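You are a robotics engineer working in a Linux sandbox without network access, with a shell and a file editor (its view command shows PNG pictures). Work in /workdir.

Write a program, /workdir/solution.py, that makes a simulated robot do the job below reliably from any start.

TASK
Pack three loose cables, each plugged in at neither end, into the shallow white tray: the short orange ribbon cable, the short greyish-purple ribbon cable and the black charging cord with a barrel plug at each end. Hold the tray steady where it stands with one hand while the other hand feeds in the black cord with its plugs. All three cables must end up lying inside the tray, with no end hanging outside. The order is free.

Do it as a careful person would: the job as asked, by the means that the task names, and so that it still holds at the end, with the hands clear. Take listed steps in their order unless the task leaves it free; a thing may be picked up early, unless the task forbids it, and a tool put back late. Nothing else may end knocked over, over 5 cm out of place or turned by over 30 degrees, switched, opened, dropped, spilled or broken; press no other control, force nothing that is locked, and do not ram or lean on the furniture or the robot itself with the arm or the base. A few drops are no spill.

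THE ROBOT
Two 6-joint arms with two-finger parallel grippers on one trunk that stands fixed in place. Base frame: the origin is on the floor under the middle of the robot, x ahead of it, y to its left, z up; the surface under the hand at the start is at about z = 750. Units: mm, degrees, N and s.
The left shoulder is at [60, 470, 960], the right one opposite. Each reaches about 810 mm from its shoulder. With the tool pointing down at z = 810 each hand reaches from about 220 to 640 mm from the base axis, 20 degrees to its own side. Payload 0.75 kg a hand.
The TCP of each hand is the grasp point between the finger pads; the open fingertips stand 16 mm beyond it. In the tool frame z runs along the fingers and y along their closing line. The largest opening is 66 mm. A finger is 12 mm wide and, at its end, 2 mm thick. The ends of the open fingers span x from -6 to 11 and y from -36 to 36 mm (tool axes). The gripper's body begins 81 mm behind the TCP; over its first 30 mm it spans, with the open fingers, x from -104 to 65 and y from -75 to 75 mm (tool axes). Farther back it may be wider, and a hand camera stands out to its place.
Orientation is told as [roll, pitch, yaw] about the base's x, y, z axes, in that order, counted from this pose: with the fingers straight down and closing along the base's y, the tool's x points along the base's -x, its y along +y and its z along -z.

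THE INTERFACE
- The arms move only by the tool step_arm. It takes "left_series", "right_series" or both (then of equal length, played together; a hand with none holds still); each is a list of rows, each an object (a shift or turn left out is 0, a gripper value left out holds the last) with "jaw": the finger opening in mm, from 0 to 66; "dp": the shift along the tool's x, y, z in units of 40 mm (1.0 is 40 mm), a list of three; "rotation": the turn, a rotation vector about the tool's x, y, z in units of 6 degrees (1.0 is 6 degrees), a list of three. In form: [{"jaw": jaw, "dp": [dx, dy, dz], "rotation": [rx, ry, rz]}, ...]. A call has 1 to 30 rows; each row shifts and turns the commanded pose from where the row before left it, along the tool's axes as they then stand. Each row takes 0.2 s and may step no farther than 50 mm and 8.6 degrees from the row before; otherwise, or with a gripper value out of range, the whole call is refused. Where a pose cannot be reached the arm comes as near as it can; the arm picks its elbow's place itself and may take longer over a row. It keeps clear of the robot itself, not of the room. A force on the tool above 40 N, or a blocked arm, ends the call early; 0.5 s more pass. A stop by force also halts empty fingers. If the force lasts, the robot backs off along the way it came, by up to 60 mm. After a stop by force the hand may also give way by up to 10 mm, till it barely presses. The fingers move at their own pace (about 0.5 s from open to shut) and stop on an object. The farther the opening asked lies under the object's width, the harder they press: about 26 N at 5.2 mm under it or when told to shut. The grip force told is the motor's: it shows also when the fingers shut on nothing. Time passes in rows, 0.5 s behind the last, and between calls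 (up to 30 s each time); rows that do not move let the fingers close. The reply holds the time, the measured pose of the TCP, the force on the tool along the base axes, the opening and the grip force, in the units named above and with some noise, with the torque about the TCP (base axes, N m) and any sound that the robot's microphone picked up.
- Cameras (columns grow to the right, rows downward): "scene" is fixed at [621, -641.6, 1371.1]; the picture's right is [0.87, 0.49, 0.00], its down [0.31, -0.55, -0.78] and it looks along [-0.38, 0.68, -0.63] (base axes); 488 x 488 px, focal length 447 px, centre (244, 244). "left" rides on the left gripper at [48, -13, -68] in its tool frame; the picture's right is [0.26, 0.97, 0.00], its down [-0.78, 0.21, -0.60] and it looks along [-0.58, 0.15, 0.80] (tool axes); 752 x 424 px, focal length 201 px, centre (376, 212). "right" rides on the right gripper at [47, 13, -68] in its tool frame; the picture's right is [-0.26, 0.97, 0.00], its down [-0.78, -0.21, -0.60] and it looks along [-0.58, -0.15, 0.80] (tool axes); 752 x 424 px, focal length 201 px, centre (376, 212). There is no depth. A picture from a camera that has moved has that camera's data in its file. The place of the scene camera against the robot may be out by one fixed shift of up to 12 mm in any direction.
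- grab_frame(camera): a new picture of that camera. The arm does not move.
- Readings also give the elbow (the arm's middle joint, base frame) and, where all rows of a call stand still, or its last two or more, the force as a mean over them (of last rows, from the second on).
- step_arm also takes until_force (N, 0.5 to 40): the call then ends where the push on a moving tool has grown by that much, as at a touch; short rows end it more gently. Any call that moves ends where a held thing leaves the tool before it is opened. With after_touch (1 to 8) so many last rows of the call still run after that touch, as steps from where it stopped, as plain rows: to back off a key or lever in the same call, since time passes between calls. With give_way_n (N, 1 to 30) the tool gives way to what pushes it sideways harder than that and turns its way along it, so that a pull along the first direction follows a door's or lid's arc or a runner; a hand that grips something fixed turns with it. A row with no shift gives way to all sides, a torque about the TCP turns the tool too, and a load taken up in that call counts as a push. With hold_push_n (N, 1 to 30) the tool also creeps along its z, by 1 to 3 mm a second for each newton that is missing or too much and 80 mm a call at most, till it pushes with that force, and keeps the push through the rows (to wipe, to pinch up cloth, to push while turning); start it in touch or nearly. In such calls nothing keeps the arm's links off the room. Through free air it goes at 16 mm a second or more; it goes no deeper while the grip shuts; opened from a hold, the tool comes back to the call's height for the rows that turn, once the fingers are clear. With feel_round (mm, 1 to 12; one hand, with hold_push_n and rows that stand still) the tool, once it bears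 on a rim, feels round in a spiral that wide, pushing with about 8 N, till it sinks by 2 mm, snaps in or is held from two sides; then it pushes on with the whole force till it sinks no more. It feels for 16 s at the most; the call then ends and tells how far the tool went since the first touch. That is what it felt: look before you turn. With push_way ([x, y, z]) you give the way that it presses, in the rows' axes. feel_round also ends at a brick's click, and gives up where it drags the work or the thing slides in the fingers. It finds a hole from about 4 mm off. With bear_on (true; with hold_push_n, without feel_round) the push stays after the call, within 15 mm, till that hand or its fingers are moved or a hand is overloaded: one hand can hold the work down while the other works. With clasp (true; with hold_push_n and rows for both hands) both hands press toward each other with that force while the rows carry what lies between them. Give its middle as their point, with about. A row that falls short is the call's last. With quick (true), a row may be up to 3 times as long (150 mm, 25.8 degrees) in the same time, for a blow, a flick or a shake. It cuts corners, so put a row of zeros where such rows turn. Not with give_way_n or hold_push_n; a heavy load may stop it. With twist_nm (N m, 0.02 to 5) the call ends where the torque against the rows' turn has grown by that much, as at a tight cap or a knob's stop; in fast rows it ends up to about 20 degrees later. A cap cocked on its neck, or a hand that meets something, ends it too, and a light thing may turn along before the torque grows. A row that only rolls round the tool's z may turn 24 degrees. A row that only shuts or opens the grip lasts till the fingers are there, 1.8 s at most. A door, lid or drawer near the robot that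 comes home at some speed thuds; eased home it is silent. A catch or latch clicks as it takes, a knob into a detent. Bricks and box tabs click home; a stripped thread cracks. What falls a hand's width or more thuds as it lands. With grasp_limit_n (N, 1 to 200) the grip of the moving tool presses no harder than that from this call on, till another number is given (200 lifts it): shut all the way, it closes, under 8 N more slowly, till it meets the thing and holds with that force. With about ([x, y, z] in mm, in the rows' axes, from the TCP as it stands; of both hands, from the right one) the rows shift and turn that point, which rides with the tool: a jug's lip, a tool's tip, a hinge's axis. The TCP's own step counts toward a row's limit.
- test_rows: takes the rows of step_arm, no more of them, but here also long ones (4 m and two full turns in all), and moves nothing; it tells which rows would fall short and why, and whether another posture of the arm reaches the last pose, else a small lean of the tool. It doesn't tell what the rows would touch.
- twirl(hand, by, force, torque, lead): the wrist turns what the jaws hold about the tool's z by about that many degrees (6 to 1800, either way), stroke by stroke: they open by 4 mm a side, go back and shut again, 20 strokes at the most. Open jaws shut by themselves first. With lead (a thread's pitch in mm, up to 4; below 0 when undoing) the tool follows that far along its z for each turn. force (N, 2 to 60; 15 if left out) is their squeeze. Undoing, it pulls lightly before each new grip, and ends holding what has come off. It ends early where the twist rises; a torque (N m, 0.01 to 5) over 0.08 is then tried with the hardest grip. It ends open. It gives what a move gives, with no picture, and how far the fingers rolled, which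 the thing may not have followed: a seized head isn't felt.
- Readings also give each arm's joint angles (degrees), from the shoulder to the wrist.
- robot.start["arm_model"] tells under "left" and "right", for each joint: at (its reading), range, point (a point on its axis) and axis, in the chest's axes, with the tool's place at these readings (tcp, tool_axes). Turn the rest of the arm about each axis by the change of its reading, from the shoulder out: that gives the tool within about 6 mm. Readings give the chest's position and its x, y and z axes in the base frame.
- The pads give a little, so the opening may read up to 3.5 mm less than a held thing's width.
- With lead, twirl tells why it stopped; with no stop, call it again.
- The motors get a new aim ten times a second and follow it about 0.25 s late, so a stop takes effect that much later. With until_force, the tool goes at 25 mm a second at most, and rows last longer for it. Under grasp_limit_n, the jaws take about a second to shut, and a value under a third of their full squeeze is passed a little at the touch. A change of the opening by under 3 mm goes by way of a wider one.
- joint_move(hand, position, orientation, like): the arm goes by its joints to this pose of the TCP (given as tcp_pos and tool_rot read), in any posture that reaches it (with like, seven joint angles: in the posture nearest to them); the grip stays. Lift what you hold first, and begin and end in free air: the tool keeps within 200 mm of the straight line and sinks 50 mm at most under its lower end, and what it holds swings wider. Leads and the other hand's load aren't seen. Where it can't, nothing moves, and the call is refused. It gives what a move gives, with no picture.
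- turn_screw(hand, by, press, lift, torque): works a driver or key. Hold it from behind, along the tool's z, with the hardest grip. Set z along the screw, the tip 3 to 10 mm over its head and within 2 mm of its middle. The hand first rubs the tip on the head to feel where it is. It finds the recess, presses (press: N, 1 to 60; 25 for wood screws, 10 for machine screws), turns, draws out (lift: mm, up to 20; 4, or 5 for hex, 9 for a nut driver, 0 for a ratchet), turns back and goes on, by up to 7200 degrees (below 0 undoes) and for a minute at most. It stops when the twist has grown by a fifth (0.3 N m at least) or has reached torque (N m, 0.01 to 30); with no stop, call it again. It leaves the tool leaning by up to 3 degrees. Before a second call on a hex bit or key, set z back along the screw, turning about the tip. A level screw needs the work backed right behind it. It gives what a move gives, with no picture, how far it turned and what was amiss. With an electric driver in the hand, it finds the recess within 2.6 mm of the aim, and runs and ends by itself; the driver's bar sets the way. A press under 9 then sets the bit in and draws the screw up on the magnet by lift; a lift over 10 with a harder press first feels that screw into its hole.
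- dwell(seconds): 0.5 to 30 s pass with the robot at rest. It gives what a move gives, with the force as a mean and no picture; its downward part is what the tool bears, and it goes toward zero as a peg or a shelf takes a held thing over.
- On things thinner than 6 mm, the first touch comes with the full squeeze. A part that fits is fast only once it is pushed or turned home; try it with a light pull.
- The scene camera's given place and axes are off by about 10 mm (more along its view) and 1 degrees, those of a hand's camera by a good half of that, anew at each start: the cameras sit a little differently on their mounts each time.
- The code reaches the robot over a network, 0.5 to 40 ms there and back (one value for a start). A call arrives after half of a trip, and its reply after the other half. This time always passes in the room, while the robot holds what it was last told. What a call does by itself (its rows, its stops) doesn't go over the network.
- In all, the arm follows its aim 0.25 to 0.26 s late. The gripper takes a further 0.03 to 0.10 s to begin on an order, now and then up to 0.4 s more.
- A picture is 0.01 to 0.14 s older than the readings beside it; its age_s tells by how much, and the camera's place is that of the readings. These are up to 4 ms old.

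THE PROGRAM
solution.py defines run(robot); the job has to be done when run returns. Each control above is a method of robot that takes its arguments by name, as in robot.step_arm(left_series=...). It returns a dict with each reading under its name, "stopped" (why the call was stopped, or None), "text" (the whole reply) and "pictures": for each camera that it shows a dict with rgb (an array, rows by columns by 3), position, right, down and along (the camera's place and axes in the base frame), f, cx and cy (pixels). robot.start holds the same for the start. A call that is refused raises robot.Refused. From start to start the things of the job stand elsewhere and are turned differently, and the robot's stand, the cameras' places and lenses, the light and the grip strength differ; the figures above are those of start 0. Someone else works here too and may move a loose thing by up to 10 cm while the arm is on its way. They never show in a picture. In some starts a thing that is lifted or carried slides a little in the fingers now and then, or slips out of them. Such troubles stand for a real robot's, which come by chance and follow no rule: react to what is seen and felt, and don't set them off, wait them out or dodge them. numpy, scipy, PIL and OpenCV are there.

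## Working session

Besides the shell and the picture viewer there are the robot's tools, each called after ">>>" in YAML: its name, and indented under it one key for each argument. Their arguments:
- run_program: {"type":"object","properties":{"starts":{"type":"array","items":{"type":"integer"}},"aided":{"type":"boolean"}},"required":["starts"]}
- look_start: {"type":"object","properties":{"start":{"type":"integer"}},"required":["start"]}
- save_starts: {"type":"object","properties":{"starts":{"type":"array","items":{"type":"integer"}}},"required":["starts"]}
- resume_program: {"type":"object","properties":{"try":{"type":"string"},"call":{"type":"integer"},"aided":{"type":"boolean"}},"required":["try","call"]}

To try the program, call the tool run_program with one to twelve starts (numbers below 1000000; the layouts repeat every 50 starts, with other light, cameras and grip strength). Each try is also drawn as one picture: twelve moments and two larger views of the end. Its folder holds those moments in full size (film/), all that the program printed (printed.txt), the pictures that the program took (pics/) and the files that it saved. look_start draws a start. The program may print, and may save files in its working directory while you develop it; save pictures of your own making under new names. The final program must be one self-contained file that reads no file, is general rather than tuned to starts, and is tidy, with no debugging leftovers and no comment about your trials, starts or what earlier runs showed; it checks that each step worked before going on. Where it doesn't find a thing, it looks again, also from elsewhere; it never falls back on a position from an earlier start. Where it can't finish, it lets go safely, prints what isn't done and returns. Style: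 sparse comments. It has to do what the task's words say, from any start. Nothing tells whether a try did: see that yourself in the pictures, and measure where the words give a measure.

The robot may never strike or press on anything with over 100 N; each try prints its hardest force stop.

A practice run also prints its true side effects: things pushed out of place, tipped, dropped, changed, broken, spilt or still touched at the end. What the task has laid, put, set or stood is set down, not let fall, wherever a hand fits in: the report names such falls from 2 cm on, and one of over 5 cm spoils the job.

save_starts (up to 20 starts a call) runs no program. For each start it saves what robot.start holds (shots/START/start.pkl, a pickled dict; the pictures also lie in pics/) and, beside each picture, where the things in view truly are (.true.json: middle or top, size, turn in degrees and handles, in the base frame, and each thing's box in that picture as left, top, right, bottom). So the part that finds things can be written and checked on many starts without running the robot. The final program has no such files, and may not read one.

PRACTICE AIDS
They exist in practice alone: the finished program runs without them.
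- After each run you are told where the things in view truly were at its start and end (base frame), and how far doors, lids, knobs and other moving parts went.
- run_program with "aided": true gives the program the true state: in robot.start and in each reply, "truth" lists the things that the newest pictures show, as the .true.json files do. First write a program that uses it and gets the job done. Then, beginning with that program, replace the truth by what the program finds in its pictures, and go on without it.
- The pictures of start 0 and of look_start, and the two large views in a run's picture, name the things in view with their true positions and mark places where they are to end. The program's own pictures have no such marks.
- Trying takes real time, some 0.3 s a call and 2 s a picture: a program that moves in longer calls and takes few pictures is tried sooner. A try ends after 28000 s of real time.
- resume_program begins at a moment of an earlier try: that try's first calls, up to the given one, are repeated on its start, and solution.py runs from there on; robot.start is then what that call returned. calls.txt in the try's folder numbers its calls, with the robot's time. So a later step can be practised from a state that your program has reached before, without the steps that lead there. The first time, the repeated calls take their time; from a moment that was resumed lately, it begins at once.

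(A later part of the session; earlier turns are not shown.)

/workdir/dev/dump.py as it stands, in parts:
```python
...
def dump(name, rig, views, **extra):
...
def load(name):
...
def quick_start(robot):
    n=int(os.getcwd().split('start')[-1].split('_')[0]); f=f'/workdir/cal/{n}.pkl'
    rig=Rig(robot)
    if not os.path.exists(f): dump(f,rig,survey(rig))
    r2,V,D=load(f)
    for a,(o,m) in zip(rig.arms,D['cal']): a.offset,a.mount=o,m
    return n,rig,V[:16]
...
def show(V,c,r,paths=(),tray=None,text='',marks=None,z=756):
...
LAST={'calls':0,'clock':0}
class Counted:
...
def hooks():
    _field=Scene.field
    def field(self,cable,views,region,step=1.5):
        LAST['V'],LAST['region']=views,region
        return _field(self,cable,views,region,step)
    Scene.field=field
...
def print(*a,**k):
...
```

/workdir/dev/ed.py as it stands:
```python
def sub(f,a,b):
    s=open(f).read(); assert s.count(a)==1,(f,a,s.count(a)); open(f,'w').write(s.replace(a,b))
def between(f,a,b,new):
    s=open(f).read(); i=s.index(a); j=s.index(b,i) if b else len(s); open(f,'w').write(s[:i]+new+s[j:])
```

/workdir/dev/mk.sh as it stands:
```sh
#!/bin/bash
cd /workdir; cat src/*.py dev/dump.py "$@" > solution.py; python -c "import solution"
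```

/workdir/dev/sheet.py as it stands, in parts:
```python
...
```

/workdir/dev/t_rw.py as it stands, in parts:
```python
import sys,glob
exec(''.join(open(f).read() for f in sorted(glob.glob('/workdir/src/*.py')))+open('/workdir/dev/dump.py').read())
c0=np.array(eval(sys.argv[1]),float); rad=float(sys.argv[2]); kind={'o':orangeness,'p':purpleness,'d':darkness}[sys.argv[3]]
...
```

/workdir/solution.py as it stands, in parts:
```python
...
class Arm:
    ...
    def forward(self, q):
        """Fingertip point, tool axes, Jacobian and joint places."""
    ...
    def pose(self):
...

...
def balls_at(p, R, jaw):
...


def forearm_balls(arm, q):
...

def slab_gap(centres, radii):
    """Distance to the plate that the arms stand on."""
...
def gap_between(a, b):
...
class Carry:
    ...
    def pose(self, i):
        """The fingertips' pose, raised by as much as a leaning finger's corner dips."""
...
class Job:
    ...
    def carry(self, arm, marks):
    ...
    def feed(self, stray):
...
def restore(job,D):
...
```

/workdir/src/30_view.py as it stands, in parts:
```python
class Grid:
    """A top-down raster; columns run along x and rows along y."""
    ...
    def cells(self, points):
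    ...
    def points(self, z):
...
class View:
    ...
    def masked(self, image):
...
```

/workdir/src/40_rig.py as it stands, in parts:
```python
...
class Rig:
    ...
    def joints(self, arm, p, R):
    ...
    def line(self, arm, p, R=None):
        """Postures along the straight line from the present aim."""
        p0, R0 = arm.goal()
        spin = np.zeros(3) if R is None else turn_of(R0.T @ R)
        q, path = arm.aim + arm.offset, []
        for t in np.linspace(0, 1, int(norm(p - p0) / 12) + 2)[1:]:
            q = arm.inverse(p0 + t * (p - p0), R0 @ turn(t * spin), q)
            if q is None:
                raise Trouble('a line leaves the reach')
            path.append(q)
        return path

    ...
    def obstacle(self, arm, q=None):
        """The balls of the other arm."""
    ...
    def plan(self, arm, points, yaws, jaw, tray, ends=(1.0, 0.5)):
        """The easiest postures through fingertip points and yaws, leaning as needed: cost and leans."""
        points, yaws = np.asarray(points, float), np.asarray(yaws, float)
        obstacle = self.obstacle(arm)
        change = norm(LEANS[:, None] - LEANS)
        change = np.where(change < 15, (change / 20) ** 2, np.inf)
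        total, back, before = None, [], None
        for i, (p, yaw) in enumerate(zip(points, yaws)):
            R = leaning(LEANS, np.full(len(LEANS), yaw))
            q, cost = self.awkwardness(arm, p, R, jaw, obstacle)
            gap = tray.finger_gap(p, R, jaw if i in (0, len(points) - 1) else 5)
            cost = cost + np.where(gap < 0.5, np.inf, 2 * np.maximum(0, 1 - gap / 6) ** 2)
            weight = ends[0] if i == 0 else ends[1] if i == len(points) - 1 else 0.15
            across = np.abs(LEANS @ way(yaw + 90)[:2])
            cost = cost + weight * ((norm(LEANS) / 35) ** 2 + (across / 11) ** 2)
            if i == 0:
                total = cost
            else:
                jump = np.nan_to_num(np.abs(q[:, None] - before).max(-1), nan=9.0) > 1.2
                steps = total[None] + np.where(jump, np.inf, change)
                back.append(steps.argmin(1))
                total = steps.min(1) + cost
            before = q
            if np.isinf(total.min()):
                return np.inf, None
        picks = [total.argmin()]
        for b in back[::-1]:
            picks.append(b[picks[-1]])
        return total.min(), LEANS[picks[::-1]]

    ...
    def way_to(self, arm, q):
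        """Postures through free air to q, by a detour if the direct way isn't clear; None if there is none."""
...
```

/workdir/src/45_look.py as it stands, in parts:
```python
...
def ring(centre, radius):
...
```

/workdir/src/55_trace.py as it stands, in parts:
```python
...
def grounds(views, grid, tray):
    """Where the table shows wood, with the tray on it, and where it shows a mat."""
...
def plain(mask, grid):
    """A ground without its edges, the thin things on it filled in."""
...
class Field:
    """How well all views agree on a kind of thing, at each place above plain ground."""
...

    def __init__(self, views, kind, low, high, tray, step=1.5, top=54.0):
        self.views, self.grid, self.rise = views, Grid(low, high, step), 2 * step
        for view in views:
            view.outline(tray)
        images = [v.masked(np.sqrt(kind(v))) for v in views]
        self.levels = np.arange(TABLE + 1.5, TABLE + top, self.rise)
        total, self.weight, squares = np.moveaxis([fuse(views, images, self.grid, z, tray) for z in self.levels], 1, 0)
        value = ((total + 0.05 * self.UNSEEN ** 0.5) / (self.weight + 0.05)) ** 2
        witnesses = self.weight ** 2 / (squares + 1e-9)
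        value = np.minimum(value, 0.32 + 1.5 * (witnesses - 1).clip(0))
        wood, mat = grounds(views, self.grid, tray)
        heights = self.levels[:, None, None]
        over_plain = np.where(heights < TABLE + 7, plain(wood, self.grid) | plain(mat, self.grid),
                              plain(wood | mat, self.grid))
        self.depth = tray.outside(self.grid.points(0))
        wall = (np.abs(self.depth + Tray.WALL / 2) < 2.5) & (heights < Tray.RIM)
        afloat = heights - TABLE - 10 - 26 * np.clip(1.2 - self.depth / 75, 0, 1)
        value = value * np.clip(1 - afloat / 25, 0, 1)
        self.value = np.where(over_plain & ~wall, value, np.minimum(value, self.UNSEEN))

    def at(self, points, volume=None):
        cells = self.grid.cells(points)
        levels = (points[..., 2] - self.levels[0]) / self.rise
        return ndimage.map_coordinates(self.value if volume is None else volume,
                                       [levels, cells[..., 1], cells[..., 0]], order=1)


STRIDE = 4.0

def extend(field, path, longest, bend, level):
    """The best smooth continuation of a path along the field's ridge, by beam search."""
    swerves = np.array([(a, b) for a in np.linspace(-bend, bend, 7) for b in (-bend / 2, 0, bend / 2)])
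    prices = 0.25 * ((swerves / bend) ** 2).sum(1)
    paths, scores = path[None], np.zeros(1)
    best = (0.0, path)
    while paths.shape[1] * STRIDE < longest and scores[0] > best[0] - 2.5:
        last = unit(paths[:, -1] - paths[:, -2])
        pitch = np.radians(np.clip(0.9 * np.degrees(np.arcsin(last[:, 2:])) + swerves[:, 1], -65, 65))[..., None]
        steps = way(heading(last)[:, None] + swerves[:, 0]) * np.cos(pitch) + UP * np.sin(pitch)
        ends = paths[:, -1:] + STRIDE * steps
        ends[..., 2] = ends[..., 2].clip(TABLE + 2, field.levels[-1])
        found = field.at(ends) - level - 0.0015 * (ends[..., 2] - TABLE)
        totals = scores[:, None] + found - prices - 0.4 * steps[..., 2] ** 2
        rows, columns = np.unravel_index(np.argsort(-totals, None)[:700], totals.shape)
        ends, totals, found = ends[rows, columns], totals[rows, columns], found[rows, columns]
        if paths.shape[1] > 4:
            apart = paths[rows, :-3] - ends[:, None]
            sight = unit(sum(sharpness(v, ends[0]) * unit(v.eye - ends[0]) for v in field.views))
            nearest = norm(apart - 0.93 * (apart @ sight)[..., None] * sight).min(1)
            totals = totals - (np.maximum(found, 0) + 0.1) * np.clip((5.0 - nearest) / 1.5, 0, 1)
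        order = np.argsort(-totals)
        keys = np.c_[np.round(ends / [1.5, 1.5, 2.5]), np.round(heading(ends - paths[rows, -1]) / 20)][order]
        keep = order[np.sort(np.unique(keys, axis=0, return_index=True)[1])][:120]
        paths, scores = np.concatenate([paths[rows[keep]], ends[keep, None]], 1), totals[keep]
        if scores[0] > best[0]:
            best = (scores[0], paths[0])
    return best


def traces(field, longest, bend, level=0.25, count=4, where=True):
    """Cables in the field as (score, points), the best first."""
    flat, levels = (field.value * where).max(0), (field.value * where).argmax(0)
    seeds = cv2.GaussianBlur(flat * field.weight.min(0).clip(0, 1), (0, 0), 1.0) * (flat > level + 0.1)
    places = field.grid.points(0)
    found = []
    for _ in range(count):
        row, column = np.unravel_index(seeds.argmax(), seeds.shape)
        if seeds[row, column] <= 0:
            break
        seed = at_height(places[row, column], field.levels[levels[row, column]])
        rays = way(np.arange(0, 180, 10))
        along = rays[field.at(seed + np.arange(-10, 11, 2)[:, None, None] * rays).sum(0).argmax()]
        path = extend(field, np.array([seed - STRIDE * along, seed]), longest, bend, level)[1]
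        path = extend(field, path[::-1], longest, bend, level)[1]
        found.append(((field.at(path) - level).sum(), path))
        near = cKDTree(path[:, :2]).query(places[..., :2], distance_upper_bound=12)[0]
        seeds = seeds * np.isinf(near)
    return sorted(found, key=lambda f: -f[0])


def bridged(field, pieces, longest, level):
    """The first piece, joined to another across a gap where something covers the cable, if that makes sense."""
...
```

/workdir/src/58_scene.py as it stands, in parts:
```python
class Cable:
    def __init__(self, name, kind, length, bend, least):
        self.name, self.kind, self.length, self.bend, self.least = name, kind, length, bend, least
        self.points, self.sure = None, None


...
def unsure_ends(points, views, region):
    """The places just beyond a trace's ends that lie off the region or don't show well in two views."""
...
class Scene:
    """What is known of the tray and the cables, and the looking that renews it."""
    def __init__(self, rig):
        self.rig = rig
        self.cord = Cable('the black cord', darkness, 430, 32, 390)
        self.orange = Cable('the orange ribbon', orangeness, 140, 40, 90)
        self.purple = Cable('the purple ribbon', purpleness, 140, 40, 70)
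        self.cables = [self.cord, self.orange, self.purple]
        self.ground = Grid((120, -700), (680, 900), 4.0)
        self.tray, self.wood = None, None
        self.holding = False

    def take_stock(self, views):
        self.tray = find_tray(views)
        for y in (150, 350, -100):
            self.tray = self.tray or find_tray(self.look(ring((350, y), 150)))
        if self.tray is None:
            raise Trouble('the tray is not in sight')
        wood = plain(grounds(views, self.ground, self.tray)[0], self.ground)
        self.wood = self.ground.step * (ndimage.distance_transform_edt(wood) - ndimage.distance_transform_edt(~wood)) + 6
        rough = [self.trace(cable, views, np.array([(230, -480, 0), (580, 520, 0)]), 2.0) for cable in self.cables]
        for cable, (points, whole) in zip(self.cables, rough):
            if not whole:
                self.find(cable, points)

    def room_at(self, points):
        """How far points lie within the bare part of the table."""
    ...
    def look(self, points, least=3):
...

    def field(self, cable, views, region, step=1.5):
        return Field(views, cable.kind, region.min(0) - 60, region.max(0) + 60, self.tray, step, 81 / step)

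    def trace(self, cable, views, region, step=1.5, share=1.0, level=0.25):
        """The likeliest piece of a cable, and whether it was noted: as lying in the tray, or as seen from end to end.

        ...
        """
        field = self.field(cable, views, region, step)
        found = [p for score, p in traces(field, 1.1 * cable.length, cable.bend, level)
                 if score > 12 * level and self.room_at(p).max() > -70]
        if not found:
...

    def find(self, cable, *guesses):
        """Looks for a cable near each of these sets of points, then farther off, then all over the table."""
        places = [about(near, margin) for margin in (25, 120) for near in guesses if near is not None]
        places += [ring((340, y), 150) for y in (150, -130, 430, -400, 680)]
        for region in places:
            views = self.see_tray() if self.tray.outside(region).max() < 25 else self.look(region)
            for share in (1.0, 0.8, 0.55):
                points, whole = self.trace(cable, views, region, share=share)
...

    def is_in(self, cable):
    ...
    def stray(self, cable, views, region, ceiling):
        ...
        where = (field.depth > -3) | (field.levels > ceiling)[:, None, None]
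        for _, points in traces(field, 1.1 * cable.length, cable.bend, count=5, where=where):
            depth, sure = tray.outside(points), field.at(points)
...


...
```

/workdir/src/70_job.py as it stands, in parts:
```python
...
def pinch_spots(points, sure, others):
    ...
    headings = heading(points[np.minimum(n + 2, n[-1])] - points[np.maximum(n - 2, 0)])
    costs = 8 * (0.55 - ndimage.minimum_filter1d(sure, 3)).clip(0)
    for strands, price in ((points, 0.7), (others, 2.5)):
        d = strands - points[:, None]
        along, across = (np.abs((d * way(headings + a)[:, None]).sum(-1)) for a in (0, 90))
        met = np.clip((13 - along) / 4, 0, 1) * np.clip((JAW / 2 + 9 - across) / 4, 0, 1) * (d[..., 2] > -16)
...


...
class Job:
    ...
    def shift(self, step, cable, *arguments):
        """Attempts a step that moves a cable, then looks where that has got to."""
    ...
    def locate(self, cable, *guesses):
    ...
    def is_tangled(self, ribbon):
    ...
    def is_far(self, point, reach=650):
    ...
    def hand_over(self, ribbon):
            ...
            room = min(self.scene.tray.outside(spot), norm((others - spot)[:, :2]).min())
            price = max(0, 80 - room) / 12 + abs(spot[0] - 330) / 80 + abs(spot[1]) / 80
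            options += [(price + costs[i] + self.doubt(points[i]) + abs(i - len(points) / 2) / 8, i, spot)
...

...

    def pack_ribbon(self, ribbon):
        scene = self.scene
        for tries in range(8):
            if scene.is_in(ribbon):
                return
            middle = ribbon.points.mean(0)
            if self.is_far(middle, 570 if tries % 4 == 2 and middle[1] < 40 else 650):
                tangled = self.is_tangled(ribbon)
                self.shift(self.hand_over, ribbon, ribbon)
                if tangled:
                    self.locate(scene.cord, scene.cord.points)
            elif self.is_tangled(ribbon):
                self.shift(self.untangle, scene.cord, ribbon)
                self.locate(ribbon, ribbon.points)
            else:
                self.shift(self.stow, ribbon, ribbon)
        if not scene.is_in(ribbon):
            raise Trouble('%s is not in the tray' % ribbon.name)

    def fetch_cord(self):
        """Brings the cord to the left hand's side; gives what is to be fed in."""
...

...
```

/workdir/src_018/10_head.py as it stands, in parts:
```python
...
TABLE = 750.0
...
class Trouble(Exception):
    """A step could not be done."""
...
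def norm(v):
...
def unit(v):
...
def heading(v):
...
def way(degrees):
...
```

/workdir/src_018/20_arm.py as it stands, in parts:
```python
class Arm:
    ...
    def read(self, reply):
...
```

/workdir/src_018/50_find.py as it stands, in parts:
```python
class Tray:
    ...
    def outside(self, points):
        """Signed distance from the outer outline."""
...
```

```bash
cd /workdir && rm -rf src_020 && cp -r src src_020 && python3 - <<'E'
exec(open('dev/ed.py').read())
f='src/55_trace.py'
sub(f,"def __init__(self, views, kind, low, high, tray, step=1.5, top=54.0):","def __init__(self, views, cable, low, high, tray, step):")
sub(f,"images = [v.masked(np.sqrt(kind(v))) for v in views]\n        self.levels = np.arange(TABLE + 1.5, TABLE + top, self.rise)","images = [v.masked(np.sqrt(cable.kind(v))) for v in views]\n        self.levels = np.arange(TABLE + 1.5, TABLE + max(81 / step, cable.height + 10), self.rise)")
sub(f,"afloat = heights - TABLE - 10 - 26 * np.clip(1.2 - self.depth / 75, 0, 1)","afloat = heights - TABLE - np.maximum(cable.height, 10 + 26 * np.clip(1.2 - self.depth / 75, 0, 1))")
sub(f,'''    def at(self, points, volume=None):''','''    def at(self, points):''')
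sub(f,'''        return ndimage.map_coordinates(self.value if volume is None else volume,
                                       [levels, cells[..., 1], cells[..., 0]], order=1)''','''        return ndimage.map_coordinates(self.value, [levels, cells[..., 1], cells[..., 0]], order=1)''')
between(f,'def extend(','        rows, columns = np.unravel_index(np.argsort(-totals','''def extend(field, path, cable, level):
    """The best smooth continuation of a path along the field's ridge, by beam search."""
    swerves = np.array(list(product(np.linspace(-1, 1, 7), np.linspace(-1, 1, 5))))
    swerves = swerves[norm(swerves) < 1.15]
    prices = 0.25 * (swerves ** 2).sum(1)
    aside, aloft = np.radians(cable.bend * swerves).T
    turns = np.c_[np.cos(aloft) * np.cos(aside), np.cos(aloft) * np.sin(aside), np.sin(aloft)]
    paths, scores = path[None], np.zeros(1)
    best = (0.0, path)
    while paths.shape[1] * STRIDE < 1.1 * cable.length and scores[0] > best[0] - 2.5:
        last = unit((paths[:, -1] - paths[:, -2]) * [1, 1, 0.9])
        side = way(heading(last) + 90)
        steps = turns @ np.stack([last, side, np.cross(last, side)], 1)
        ends = paths[:, -1:] + STRIDE * steps
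        sunk = (TABLE - ends[..., 2]).clip(0)
        ends[..., 2] = ends[..., 2].clip(TABLE + 2, field.levels[-1])
        found = field.at(ends) - level - 0.0015 * (ends[..., 2] - TABLE)
        totals = scores[:, None] + found - prices - sunk - 4 / cable.height * steps[..., 2] ** 2
''')
sub(f,'def traces(field, longest, bend, level=0.25, count=4, where=True):','def traces(field, cable, level=0.25, count=4, where=True):')
sub(f,'''        rays = way(np.arange(0, 180, 10))
        along = rays[field.at(seed + np.arange(-10, 11, 2)[:, None, None] * rays).sum(0).argmax()]
        path = extend(field, np.array([seed - STRIDE * along, seed]), longest, bend, level)[1]
        path = extend(field, path[::-1], longest, bend, level)[1]
''','''        along = rays[field.at(seed + np.arange(-10, 11, 2)[:, None, None] * rays).sum(0).argmax()]
        path = extend(field, np.array([seed - STRIDE * along, seed]), cable, level)[1]
        path = extend(field, path[::-1], cable, level)[1]
''')
sub(f,'''    places = field.grid.points(0)
    found = []''','''    places, rays = field.grid.points(0), way(np.arange(0, 180, 10))
    found = []''')
f='src/58_scene.py'
sub(f,'''    def __init__(self, name, kind, length, bend, least):
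        self.name, self.kind, self.length, self.bend, self.least = name, kind, length, bend, least
''','''    """A cable's look, full and least seen length, sharpest bend per stride and greatest height on the table."""

    def __init__(self, name, kind, length, least, bend, height):
        self.name, self.kind, self.length, self.least, self.bend, self.height = name, kind, length, least, bend, height
''')
sub(f,"darkness, 430, 32, 390)","darkness, 430, 390, 32, 10)")
sub(f,"orangeness, 140, 40, 90)","orangeness, 140, 90, 40, 50)")
sub(f,"purpleness, 140, 40, 70)","purpleness, 140, 70, 40, 10)")
sub(f,"return Field(views, cable.kind, region.min(0) - 60, region.max(0) + 60, self.tray, step, 81 / step)","return Field(views, cable, region.min(0) - 60, region.max(0) + 60, self.tray, step)")
sub(f,"traces(field, 1.1 * cable.length, cable.bend, level)","traces(field, cable, level)")
sub(f,"traces(field, 1.1 * cable.length, cable.bend, count=5, where=where)","traces(field, cable, count=5, where=where)")
E
cat > dev/t_cmp.py <<'E'
import sys,glob,json
src=sys.argv[1]
exec(''.join(open(f).read() for f in sorted(glob.glob('/workdir/%s/*.py'%src)))+open('/workdir/dev/dump.py').read())
out={}
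for n in eval(sys.argv[2]):
    if not os.path.exists(f'cal/{n}.pkl'): continue
    rig,V,D=load(f'cal/{n}.pkl'); V=V[-16:]; sc=Scene(rig); sc.find=lambda *a:None
    R=[]; tr=sc.trace
    def trace(c,*a,**k):
        t=time.time(); p,w=tr(c,*a,**k); R.append((p,w,time.time()-t)); return p,w
    sc.trace=trace; sc.take_stock(V)
    print(n,' | '.join('None' if p is None else '%3d %s z%2.0f %s %.0fs'%(len(p)*4,'ok' if w else 'NO',p[:,2].max()-750,p.mean(0)[:2].round(),t) for p,w,t in R),flush=True)
E
(python3 dev/t_cmp.py src_020 'range(29)' > v/a1.txt & python3 dev/t_cmp.py src 'range(29)' > v/a2.txt; wait); paste -d'\n' v/a1.txt v/a2.txt
```

```text
Still running in the background as job /tmp/bash_jobs.1000/8b562e13cfba (pid 6343).
```

```bash
cd /workdir && cat v/a1.txt v/a2.txt; top -bn1 | head -12
```

```text
0 428 ok z11 [ 436. -265.] 6s | 152 ok z13 [346. -20.] 5s | 148 ok z 6 [372. 385.] 5s
1 432 ok z14 [316. -13.] 6s | 152 ok z 9 [349.  30.] 5s | 144 ok z10 [374. 435.] 5s
2 432 ok z11 [ 457. -188.] 6s | 148 ok z10 [448. -22.] 5s | 136 ok z 6 [472. 382.] 5s
3 456 ok z 9 [ 405. -140.] 7s | 128 ok z11 [441. -11.] 5s | 144 ok z10 [471. 388.] 6s
4 428 ok z10 [ 368. -166.] 8s | 156 ok z14 [400. -40.] 5s | 148 ok z 6 [427. 334.] 6s
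5 428 ok z 6 [ 369. -120.] 8s |  84 NO z10 [358. -14.] 6s | 136 ok z 6 [370. 385.] 6s
6 428 ok z10 [ 315. -148.] 8s | 148 ok z 9 [344. -69.] 6s | 124 ok z 6 [365. 335.] 6s
7 436 ok z10 [ 358. -107.] 9s |  68 NO z10 [374. -56.] 6s | 132 ok z11 [366. 334.] 6s
8 432 ok z10 [ 310. -170.] 8s | 144 ok z10 [400. -67.] 5s | 140 ok z10 [422. 337.] 6s
9 428 ok z10 [ 329. -292.] 9s | 152 ok z12 [386. -64.] 7s | 136 ok z10 [372. 339.] 6s
10 432 ok z10 [ 513. -277.] 7s | 148 ok z11 [393. -19.] 6s | 136 ok z10 [419. 386.] 6s
11 424 ok z 6 [ 477. -280.] 8s | 112 ok z 6 [391. -65.] 6s | 148 ok z11 [411. 342.] 7s
12 424 ok z 6 [ 454. -346.] 7s |  84 NO z34 [356. -23.] 6s | 152 ok z 6 [379. 383.] 6s
13 432 ok z 8 [ 414. -135.] 7s | 156 ok z11 [394.  -7.] 5s | 132 ok z 9 [414. 390.] 5s
14 436 ok z 9 [ 423. -193.] 7s | 136 ok z10 [395. -65.] 5s | 136 ok z 7 [419. 340.] 5s
15 432 ok z 9 [306. -61.] 7s | 128 ok z 6 [355.   3.] 5s | 140 ok z 6 [373. 389.] 6s
16 432 ok z10 [312. -92.] 8s | 148 ok z 7 [355. -19.] 6s | 132 ok z 8 [371. 391.] 6s
17 428 ok z 6 [ 347. -146.] 7s | 124 ok z 4 [394. -12.] 6s | 132 ok z 6 [414. 389.] 6s
18 120 NO z 2 [420.  13.] 7s |  72 NO z 6 [343.  34.] 6s | 132 ok z 9 [374. 432.] 6s
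19 436 ok z10 [326. -44.] 8s | 156 ok z22 [391.  33.] 6s | 136 ok z 9 [413. 437.] 6s
20 432 ok z10 [413. -64.] 8s | None | 132 ok z10 [421. 381.] 6s
21 428 ok z 9 [ 338. -216.] 8s | 144 ok z 9 [340. -17.] 6s | 132 ok z 6 [363. 388.] 7s
22 432 ok z 9 [ 385. -238.] 8s | 136 ok z10 [395. -68.] 6s | 156 ok z 6 [427. 337.] 7s
23 436 ok z10 [333. -98.] 8s | 148 ok z 9 [344.  36.] 6s | 132 ok z10 [364. 441.] 7s
24 428 ok z10 [ 350. -124.] 8s | 144 ok z10 [397.  37.] 6s | 132 ok z 6 [415. 441.] 7s
25 432 ok z10 [ 417. -141.] 9s | 140 ok z 5 [445. -22.] 6s | 132 ok z 6 [469. 385.] 6s
28 440 ok z 9 [318. -75.] 8s | 144 ok z10 [345.  27.] 6s | 132 ok z 6 [372. 432.] 7s
0 428 ok z10 [ 436. -265.] 6s | 156 ok z33 [346. -22.] 5s | 144 ok z 6 [369. 384.] 5s
1 432 ok z16 [316. -13.] 7s | 156 ok z14 [349.  30.] 5s | 148 ok z10 [375. 434.] 5s
2 432 ok z11 [ 458. -188.] 6s | 156 ok z18 [448. -21.] 5s | 136 ok z 6 [473. 382.] 6s
3 456 ok z 9 [ 405. -140.] 7s | 132 ok z14 [441. -12.] 6s | 136 ok z10 [470. 389.] 6s
4 428 ok z10 [ 368. -166.] 8s | 156 ok z14 [400. -39.] 6s | 136 ok z 7 [423. 334.] 6s
5 432 ok z10 [ 369. -120.] 8s | 120 ok z25 [360. -16.] 7s | 136 ok z 6 [370. 385.] 6s
6 428 ok z10 [ 316. -148.] 8s | 152 ok z10 [343. -68.] 6s | 128 ok z 8 [365. 335.] 6s
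7 436 ok z10 [ 358. -107.] 9s | 140 ok z26 [375. -55.] 7s | 128 ok z 9 [367. 334.] 6s
8 432 ok z10 [ 310. -170.] 8s | 152 ok z14 [400. -68.] 7s | 140 ok z10 [422. 339.] 7s
9 432 ok z10 [ 330. -291.] 8s | 156 ok z19 [381. -62.] 7s | 132 ok z10 [371. 339.] 6s
10 436 ok z10 [ 511. -276.] 8s | 148 ok z11 [393. -19.] 7s | 156 ok z 6 [416. 381.] 6s
11 204 NO z 6 [ 404. -292.] 8s | 112 ok z 5 [391. -66.] 7s | 148 ok z10 [411. 342.] 6s
12 424 ok z 6 [ 454. -346.] 8s | 140 ok z39 [357. -14.] 6s | 152 ok z 6 [378. 383.] 6s
13 432 ok z 7 [ 414. -135.] 7s | 156 ok z14 [394.  -7.] 6s | 136 ok z 9 [414. 390.] 6s
14 436 ok z10 [ 423. -193.] 7s | 136 ok z11 [396. -64.] 6s | 132 ok z 6 [419. 340.] 5s
15 432 ok z 9 [306. -61.] 8s | 156 ok z18 [354.   3.] 7s | 136 ok z 6 [374. 388.] 6s
16 432 ok z 9 [312. -91.] 8s | 156 ok z15 [356. -21.] 6s | 132 ok z 8 [371. 391.] 6s
17 424 ok z 6 [ 347. -145.] 7s | 136 ok z10 [389.  -8.] 6s | 136 ok z 7 [414. 389.] 6s
18 120 NO z 2 [420.  13.] 7s | 128 ok z11 [350.  24.] 7s | 132 ok z 9 [374. 431.] 6s
19 432 ok z 9 [324. -44.] 8s | 156 ok z15 [392.  34.] 7s | 136 ok z 9 [414. 437.] 6s
20 432 ok z10 [413. -64.] 8s | 128 ok z37 [410. -13.] 7s | 132 ok z10 [421. 381.] 7s
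21 428 ok z 9 [ 339. -217.] 8s | 152 ok z16 [338. -18.] 7s | 132 ok z 6 [364. 387.] 7s
22 432 ok z11 [ 385. -238.] 8s | 148 ok z11 [396. -67.] 6s | 132 ok z 8 [423. 337.] 7s
23 436 ok z10 [333. -98.] 8s | 148 ok z10 [344.  35.] 7s | 136 ok z11 [364. 442.] 7s
24 428 ok z 9 [ 350. -124.] 8s | 156 ok z10 [398.  36.] 6s | 132 ok z 6 [415. 441.] 7s
25 432 ok z10 [ 416. -142.] 9s | 144 ok z 7 [444. -21.] 7s | 128 ok z 6 [468. 384.] 7s
28 432 ok z 9 [318. -74.] 8s | 148 ok z11 [346.  27.] 7s | 132 ok z 6 [372. 432.] 6s
top - 02:53:54 up  9:18,  0 users,  load average: 1.37, 2.44, 1.87
Tasks: 72 total, 1 running, 71 sleep, 0 d-sleep, 0 stopped, 0 zombie
%Cpu(s):  0.0 us,  2.2 sy,  0.0 ni, 91.1 id,  2.2 wa,  0.0 hi,  0.0 si,  4.4 st 
MiB Mem :   3987.3 total,   3334.7 free,    342.2 used,    539.7 buff/cache     
MiB Swap:      0.0 total,      0.0 free,      0.0 used.   3645.1 avail Mem 

  PID USER      PR  NI    VIRT    RES    SHR S  %CPU  %MEM     TIME+ COMMAND
 6376 agent     20   0    8484   5596   3340 R   4.9   0.1   0:00.01 top
    1 root      10 -10   68276  13768   9972 S   0.0   0.3   3:09.07 process_a+
    2 root      20   0       0      0      0 S   0.0   0.0   0:00.01 kthreadd
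    3 root      20   0       0      0      0 S   0.0   0.0   0:00.00 pool_work+
    4 root       0 -20       0      0      0 I   0.0   0.0   0:00.00 kworker/R+
```

```bash
cd /workdir && python3 - <<'E'
exec(open('dev/ed.py').read())
f='src/55_trace.py'
sub(f,"def __init__(self, views, cable, low, high, tray, step):","def __init__(self, views, kind, low, high, tray, step, upright):")
sub(f,"self.views, self.grid, self.rise = views, Grid(low, high, step), 2 * step","self.views, self.grid, self.rise, self.upright = views, Grid(low, high, step), 2 * step, upright")
sub(f,"images = [v.masked(np.sqrt(cable.kind(v))) for v in views]\n        self.levels = np.arange(TABLE + 1.5, TABLE + max(81 / step, cable.height + 10), self.rise)","images = [v.masked(np.sqrt(kind(v))) for v in views]\n        self.levels = np.arange(TABLE + 1.5, TABLE + (60 if upright else 81 / step), self.rise)")
sub(f,"afloat = heights - TABLE - np.maximum(cable.height, 10 + 26 * np.clip(1.2 - self.depth / 75, 0, 1))","afloat = heights - TABLE - (50 if upright else 10 + 26 * np.clip(1.2 - self.depth / 75, 0, 1))")
sub(f,'''    swerves = np.array(list(product(np.linspace(-1, 1, 7), np.linspace(-1, 1, 5))))
    swerves = swerves[norm(swerves) < 1.15]
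''','''    swerves = np.array(list(product(np.linspace(-1, 1, 7), (-1, -0.5, 0, 0.5, 1) if field.upright else (-0.5, 0, 0.5))))
''')
sub(f,"sunk = (TABLE - ends[..., 2]).clip(0)","sunk = (TABLE - 1 - ends[..., 2]).clip(0)")
sub(f,"- sunk - 4 / cable.height * steps[..., 2] ** 2","- sunk - (0.08 if field.upright else 0.4) * steps[..., 2] ** 2")
f='src/58_scene.py'
sub(f,'''    """A cable's look, full and least seen length, sharpest bend per stride and greatest height on the table."""

    def __init__(self, name, kind, length, least, bend, height):
        self.name, self.kind, self.length, self.least, self.bend, self.height = name, kind, length, least, bend, height
''','''    """A cable's look, its full and its least visible length, and its sharpest bend in a stride."""

    def __init__(self, name, kind, length, least, bend):
        self.name, self.kind, self.length, self.least, self.bend = name, kind, length, least, bend
''')
sub(f,"430, 390, 32, 10)","430, 390, 32)")
sub(f,"140, 90, 40, 50)","140, 90, 40)")
sub(f,"140, 70, 40, 10)","140, 70, 40)")
between(f,"    def field(self, cable","    def find(self",'''    def field(self, cable, views, region, step=1.5, upright=False):
        return Field(views, cable.kind, region.min(0) - 60, region.max(0) + 60, self.tray, step, upright)

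    def trace(self, cable, views, region, step=1.5, share=1.0, level=0.25):
        """The likeliest piece of a cable, and whether it was noted: as lying in the tray, or as seen from end to end.

        On the bare table, a share of its least length will do. A ribbon that isn't found flat may stand in a loop.
        """
        pieces = []
        for upright in (False,) if cable is self.cord else (False, True):
            field = self.field(cable, views, region, step, upright)
            found = [p for score, p in traces(field, cable, level) if score > 12 * level and self.room_at(p).max() > -70]
            if not found:
                continue
            points = bridged(field, found, 1.1 * cable.length, level)
            length, least = len(points) * STRIDE, cable.least * (share if np.median(self.room_at(points)) > 0 else 1)
            whole = length >= least and (share < 0.6 or not len(unsure_ends(points, views, region)))
            if whole or (self.tray.outside(points).max() < -2 and length > 0.35 * cable.least):
                cable.points, cable.sure = points, field.at(points)
                return points, True
            pieces.append(points)
        return max(pieces, key=len, default=None), False

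''')
sub('dev/dump.py',"""    def field(self,cable,views,region,step=1.5):
        LAST['V'],LAST['region']=views,region
        return _field(self,cable,views,region,step)""","""    def field(self,cable,views,region,*a):
        LAST['V'],LAST['region']=views,region
        return _field(self,cable,views,region,*a)""")
E
cat > dev/t_cv.py <<'E'
import sys,glob,json
exec(''.join(open(f).read() for f in sorted(glob.glob('/workdir/src/*.py')))+open('/workdir/dev/dump.py').read())
os.makedirs('v/t',exist_ok=True)
for f in glob.glob('v/t/*'): os.remove(f)
files=[os.path.abspath(a) for a in sys.argv[1:]]; os.chdir('v/t')
for a in files:
    f,k=a.split(':'); rig,V,D=load(f); sc=Scene(rig); sc.tray=Tray(*D['tray'])
    n=f.split('start')[-1].split('/')[0].split('_')[0]
    if LAST.get('n')!=n:
        V0=load(f'/workdir/cal/{n}.pkl')[1][-16:]; wood=plain(grounds(V0,sc.ground,sc.tray)[0],sc.ground)
        LAST['n']=n; LAST['w']=4*(ndimage.distance_transform_edt(wood) - ndimage.distance_transform_edt(~wood)) + 6
    sc.wood=LAST['w']; c=sc.cables['dop'.index(k)]
    P,w=sc.trace(c,V,D['region'])
    txt='None' if P is None else '%d %s z%.0f'%(len(P)*4,w,P[:,2].max()-750); print(a[-30:],len(V),txt)
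    show(V,D['c'] if P is None else P.mean(0),D['r'] if P is None else np.ptp(P,axis=0).max()/2+30,[P],sc.tray,txt)
E
(python3 dev/t_cmp.py src '[0,5,7,11,12,18,20]' > v/a1.txt & python3 dev/t_cv.py runs/020_start20/v0[1-8].pkl:o runs/020_start20/v01.pkl:o runs/020_start20/v02.pkl:o runs/020_start20/v03.pkl:o runs/020_start20/v04.pkl:o runs/020_start20/v05.pkl:o 2>&1 | tail -3; wait); cat v/a1.txt
```

```text
                              ~~~~^^^
  File "<string>", line 1870, in load
FileNotFoundError: [Errno 2] No such file or directory: '/workdir/runs/020_start20/v0[1-8].pkl'
0 428 ok z10 [ 436. -265.] 9s | 140 ok z 6 [346. -22.] 6s | 152 ok z 6 [372. 385.] 7s
5 428 ok z 6 [ 369. -119.] 8s | 120 ok z25 [360. -16.] 14s | 136 ok z 6 [370. 385.] 7s
7 436 ok z10 [ 358. -107.] 9s | 140 ok z26 [374. -55.] 14s | 132 ok z11 [366. 334.] 7s
11 204 NO z 6 [ 405. -293.] 8s | 132 ok z 5 [394. -65.] 6s | 144 ok z10 [411. 342.] 6s
12 424 ok z 6 [ 454. -346.] 8s |  92 ok z34 [362. -12.] 6s | 152 ok z 6 [378. 383.] 7s
18 120 NO z 2 [420.  13.] 8s | 124 ok z10 [349.  23.] 6s | 132 ok z 9 [374. 431.] 7s
20 432 ok z 9 [413. -64.] 8s | 108 ok z37 [411. -12.] 13s | 132 ok z10 [421. 381.] 7s
```

```bash
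cd /workdir && python3 dev/t_cv.py $(for i in 1 2 3 4 5 6 7 8; do echo runs/020_start20/v0$i.pkl:o; done) runs/020_start20/v06.pkl:p runs/020_start20/v08.pkl:p runs/020_start20/v02.pkl:p runs/020_start20/v04.pkl:p && python3 dev/sheet.py 'v/t/m*.png' v/s.png 4 0.8
```

```text
dir/runs/020_start20/v01.pkl:o 4 92 True z50
dir/runs/020_start20/v02.pkl:o 7 76 False z20
dir/runs/020_start20/v03.pkl:o 10 120 True z44
dir/runs/020_start20/v04.pkl:o 4 156 False z44
dir/runs/020_start20/v05.pkl:o 7 156 True z57
dir/runs/020_start20/v06.pkl:o 4 None
dir/runs/020_start20/v07.pkl:o 4 None
dir/runs/020_start20/v08.pkl:o 4 None
dir/runs/020_start20/v06.pkl:p 4 124 True z4
dir/runs/020_start20/v08.pkl:p 4 148 False z26
dir/runs/020_start20/v02.pkl:p 7 None
dir/runs/020_start20/v04.pkl:p 4 60 False z32
```

View /workdir/v/s.png

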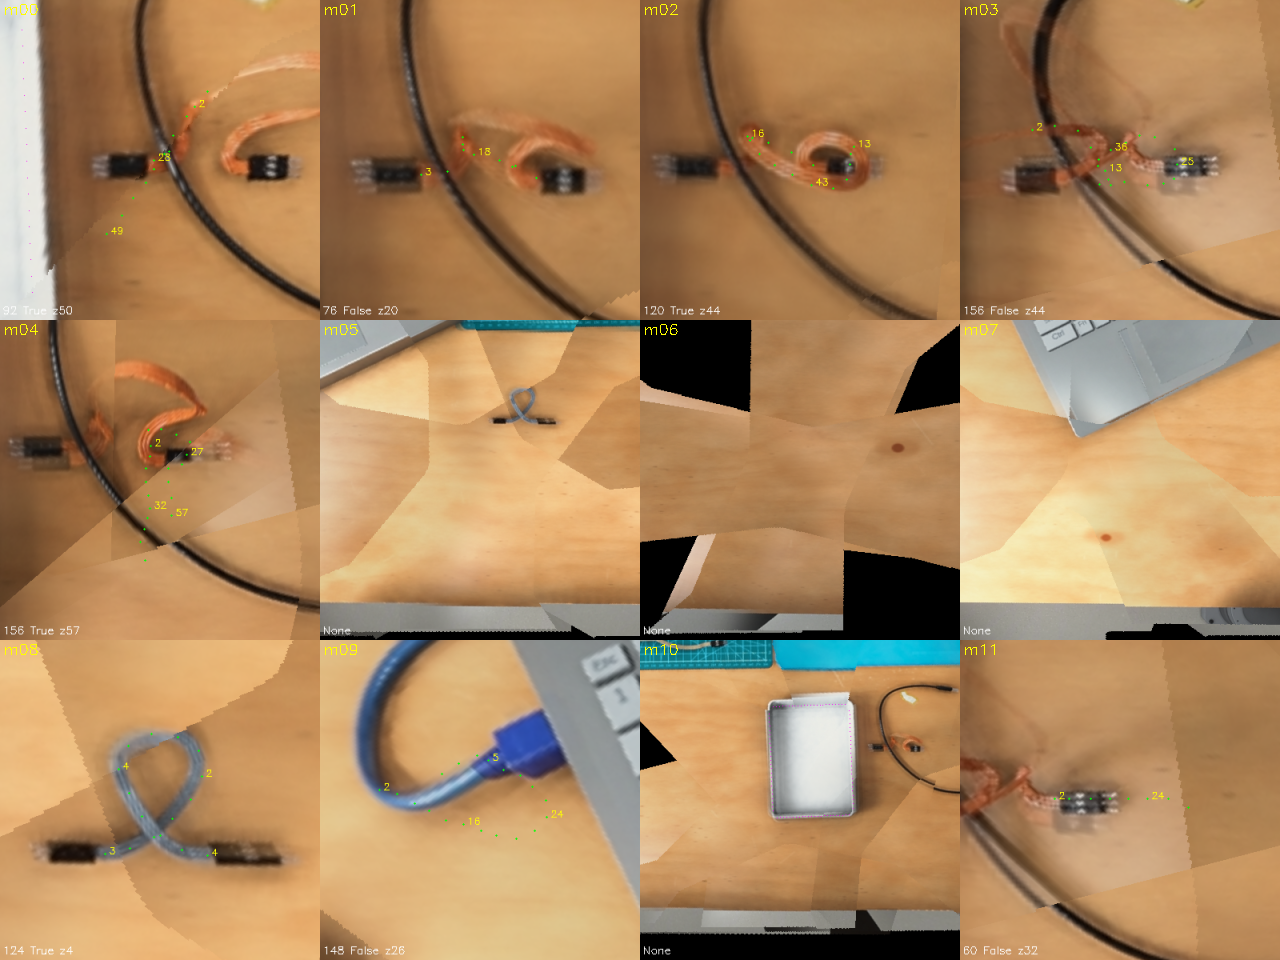

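```bash
cd /workdir && python3 - <<'E'
exec(open('dev/ed.py').read())
f='src/55_trace.py'
sub(f,"value = np.minimum(value, 0.32 + 1.5 * (witnesses - 1).clip(0))","value = np.minimum(value, np.maximum(0.32 + 1.5 * (witnesses - (2.4 if upright else 1)), 0.1))")
f='src/58_scene.py'
sub(f,"A ribbon that isn't found flat may stand in a loop.","The orange ribbon may stand up in a loop.")
sub(f,"for upright in (False,) if cable is self.cord else (False, True):","for upright in (False, True) if cable is self.orange else (False,):")
sub(f,"""            if not whole:
                self.find(cable, points)""","""            if not whole or points[:, 2].max() > TABLE + 22:
                self.find(cable, points)""")
sub(f,"places += [ring((340, y), 150) for y in (150, -130, 430, -400, 680)]","places += [ring((340, y), 150) for y in (150, -130, 400, -400, 680)[:5 if cable is self.cord else 4]]")
sub(f,"else self.look(region)\n","else self.look(region, 5)\n")
sub('src/40_rig.py',"(across / 11) ** 2)","(across / (18 if i else 11)) ** 2)")
between('src/70_job.py','    def pack_ribbon(self','    def fetch_cord','''    def pack_ribbon(self, ribbon):
        scene, handed = self.scene, False
        for _ in range(10):
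            if scene.is_in(ribbon):
                return
            tangled = self.is_tangled(ribbon)
            handed = self.is_far(ribbon.points.mean(0), 650 if tangled or handed else 590)
            if handed:
                self.shift(self.hand_over, ribbon, ribbon)
                if tangled:
                    self.locate(scene.cord, scene.cord.points)
            elif tangled:
                self.shift(self.untangle, scene.cord, ribbon)
                self.locate(ribbon, ribbon.points)
            else:
                self.shift(self.stow, ribbon, ribbon)
        if not scene.is_in(ribbon):
            raise Trouble('%s is not in the tray' % ribbon.name)

''')
sub('src/70_job.py',"price = max(0, 80 - room) / 12 + abs(spot[0] - 330) / 80 + abs(spot[1]) / 80","price = max(0, 80 - room) / 12 + abs(spot[0] - 330) / 80 + abs(spot[1]) / 80 + 2 * self.is_far(spot, 570)")
sub('src/70_job.py',"""    costs = 8 * (0.55 - ndimage.minimum_filter1d(sure, 3)).clip(0)
""","""    costs = 8 * (0.55 - ndimage.minimum_filter1d(sure, 3)).clip(0)
    above = (norm(points[:, None, :2] - points[:, :2]) < 18) * (points[:, 2] - points[:, 2:])
    costs += (above.max(1) - 12).clip(0) / 8
""")
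E
python3 dev/t_cv.py $(for i in 1 2 3 4 5; do echo runs/020_start20/v0$i.pkl:o; done) && python3 dev/sheet.py 'v/t/m*.png' v/s.png 5 0.8; python3 dev/t_cmp.py src '[5,7,20]'; grep -n "^18[0-4] " runs/020_start21/moves.txt; grep TEXT runs/020_start21/log.txt | cut -c1-400; python3 -c "
import pickle;s=pickle.load(open('shots/21/start.pkl','rb'));print(s['arm_model']['left']['range'])"
```

```text
dir/runs/020_start20/v01.pkl:o 4 48 False z20
dir/runs/020_start20/v02.pkl:o 7 76 False z20
dir/runs/020_start20/v03.pkl:o 10 120 True z44
dir/runs/020_start20/v04.pkl:o 4 84 False z16
dir/runs/020_start20/v05.pkl:o 7 152 True z44
5 428 ok z 6 [ 369. -119.] 7s | 120 ok z25 [360. -16.] 10s | 136 ok z 6 [370. 385.] 5s
7 436 ok z10 [ 358. -107.] 6s | 140 ok z26 [374. -55.] 11s | 132 ok z11 [366. 334.] 5s
20 432 ok z 9 [413. -64.] 7s | 108 ok z37 [411. -12.] 11s | 132 ok z10 [421. 381.] 5s
126:180 l 2 goal [294.3 246.  764.1] err [2.  2.2 1. ] F [-9.9  5.9  4.8] w 16.9  
127:181 l 5 goal [294.3 247.4 780. ] err [1.6 0.9 1.4] F [  3.2  -3.2 -10.4] w 16.9  
128:182 l 5 goal [294.3 256.  818. ] err [  2.9  -7.3 -32.6] F [  8.7  -5.7 -10.8] w 16.9  
129:183 l 4 goal [297.1 253.2 810. ] err [  0.2  -1.7 -13.5] F [11.7 -7.5 -9.3] w 16.9  
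130:184 l 2 goal [297.3 251.5 796.5] err [-1.8  0.7  0.4] F [ 3.8 -4.5 -9.2] w 0.1 {'grasp_limit_n': 15} 
182 431s TEXT left hand out of reach, approached as far as the arm can: row 2 (row 2: joint 6 at its end (1 is at the shoulder); short by 10.0 mm and 1.0 degrees)
183 432s TEXT left hand out of reach, approached as far as the arm can: row 3 (row 3: joint 6 at its end (1 is at the shoulder); short by 10.0 mm and 1.0 degrees)
[[-175.0, 175.0], [-104.0, 70.0], [0.0, 0.0], [2.0, 178.0], [-175.0, 175.0], [-105.0, 126.0], [-175.0, 175.0]]
```

View /workdir/v/s.png

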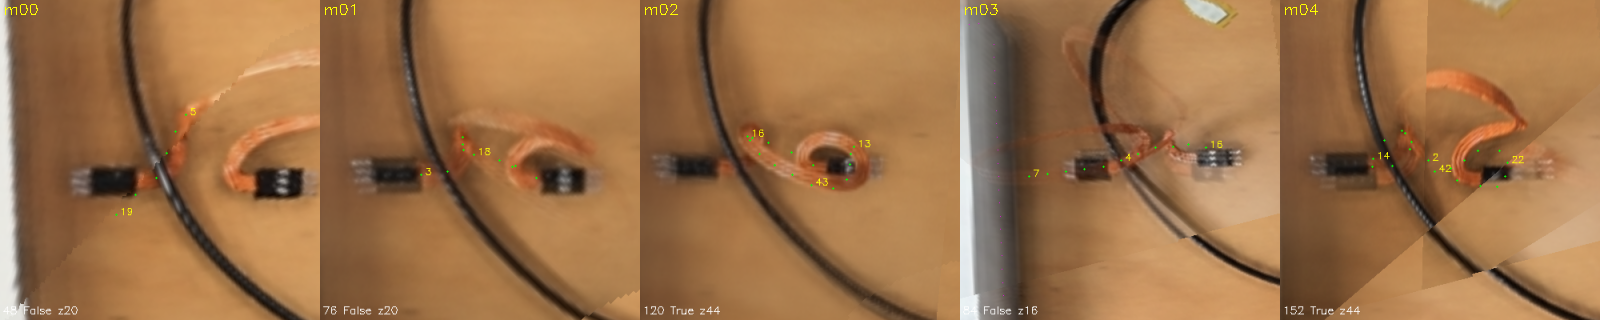

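```bash
cd /workdir && python3 - <<'E'
exec(open('dev/ed.py').read())
f='src/58_scene.py'
between(f,"        pieces = []\n","    def find(self",'''        pieces = []
        for upright in (False, True) if cable is self.orange else (False,):
            field = self.field(cable, views, region, step, upright)
            found = [p for score, p in traces(field, cable, level) if score > 12 * level and self.room_at(p).max() > -70]
            if not found:
                continue
            points = bridged(field, found, 1.1 * cable.length, level)
            length, least = len(points) * STRIDE, cable.least * (share if np.median(self.room_at(points)) > 0 else 1)
            whole = length >= least and (share < 0.6 or not len(unsure_ends(points, views, region)))
            packed = self.tray.outside(points).max() < -2 and length > 0.35 * cable.least
            pieces.append((whole or packed, points, field.at(points)))
            if packed or length >= cable.least:
                break
        noted, points, sure = max(pieces, key=lambda piece: (piece[0], len(piece[1])), default=(False, None, None))
        if noted:
            cable.points, cable.sure = points, sure
        return points, noted

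''')
sub('src/40_rig.py',"            path.append(q)\n","            path.append(q.clip(*(arm.limits + [0.04, -0.04]).T))\n")
E
sh dev/mk.sh; cat dev/t_plan.py | head -30; cat > dev/t_way.py <<'E'
exec(open("solution.py").read())
import sys
D=pickle.load(open(sys.argv[1],'rb'))
class R: start=D['start']
job=Job(R); stray=restore(job,D); rig=job.rig
def move(carry,cable,points):
    print('cost',carry.cost,carry.points[0],carry.leans[0],carry.yaws[0])
    p, R = carry.pose(0); arm=carry.arm
    over = p - R[:, 2] * max(35, (Tray.RIM + 35 - p[2]) / -R[2, 2]); q=rig.joints(arm,over,R)
    ob=rig.obstacle(arm)
    for x in (p,over):
      for jaw in (0,17):
        b=balls_at(x,R,jaw); print(x,jaw,slab_gap(*b),gap_between(b,ob),gap_between(forearm_balls(arm,rig.joints(arm,x,R)),ob))
    print(np.degrees(arm.aim),np.degrees(q),arm.pose()[0],rig.way_to(arm,q) is not None)
    s=arm.aim+arm.offset
    for t in np.linspace(0,1,11):
        qq=s+t*(q-s); pp,RR=arm.forward(qq)[:2]; b=balls_at(pp,RR,0); print(pp,'%.0f %.0f %.0f'%(slab_gap(*b),gap_between(b,ob),gap_between(forearm_balls(arm,qq),ob)))
job.move=move
job.feed(stray)
E
python3 dev/t_way.py runs/020_start24/stage_221_feed.pkl
```

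```text
exec(open("solution.py").read())
import sys
os.chdir('v/t')
for n in sys.argv[1:]:
    rig,V,D=load(f'/workdir/cal/{n}.pkl')
    job=Job(rig.robot); job.rig=job.scene.rig=rig; job.left,job.right=rig.arms
    sc=job.scene; sc.find=lambda c,p: print('need look',c.name,None if p is None else len(p)*4)
    t=time.time(); sc.take_stock(V[:16]); print(n,sc.tray.centre,[None if c.points is None else len(c.points)*4 for c in sc.cables],time.time()-t, sc.cord.points is not None and sc.orange.points is not None and job.is_tangled(sc.orange))
cost 8.33209257889896 [218.7 152.9 764.5] [7. 7.] 114.64919860025438
[218.7 152.9 764.7] 0 11.569592235889914 20.746354882585436 46.112154570463275
[218.7 152.9 764.7] 17 6.8712751524019495 20.746354882585436 46.112154570463275
[223.7 157.9 805. ] 0 24.252945158215212 -2.216229644701663 74.48502475465591
[223.7 157.9 805. ] 17 17.082498206480594 -2.216229644701663 74.48502475465591
[32.8 28.2 95.8 26.  75.6 17.5] [ 56.4  15.1 121.2  14.4  42.7 160.5] [334.9 191.3 842.7] False
[333.2 190.9 840.7] 151 50 160
[322.2 185.2 835.6] 139 41 143
[311.2 180.1 830.8] 127 30 126
[300.2 175.6 826.3] 114 12 111
[289.2 171.7 822.2] 100 -2 98
[278.2 168.3 818.4] 87 -12 87
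[267.3 165.4 815. ] 73 -18 78
[256.4 162.9 812. ] 60 -18 72
[245.5 160.9 809.3] 48 -15 70
[234.6 159.2 807. ] 36 -9 71
[223.7 157.9 805. ] 24 -2 74
```

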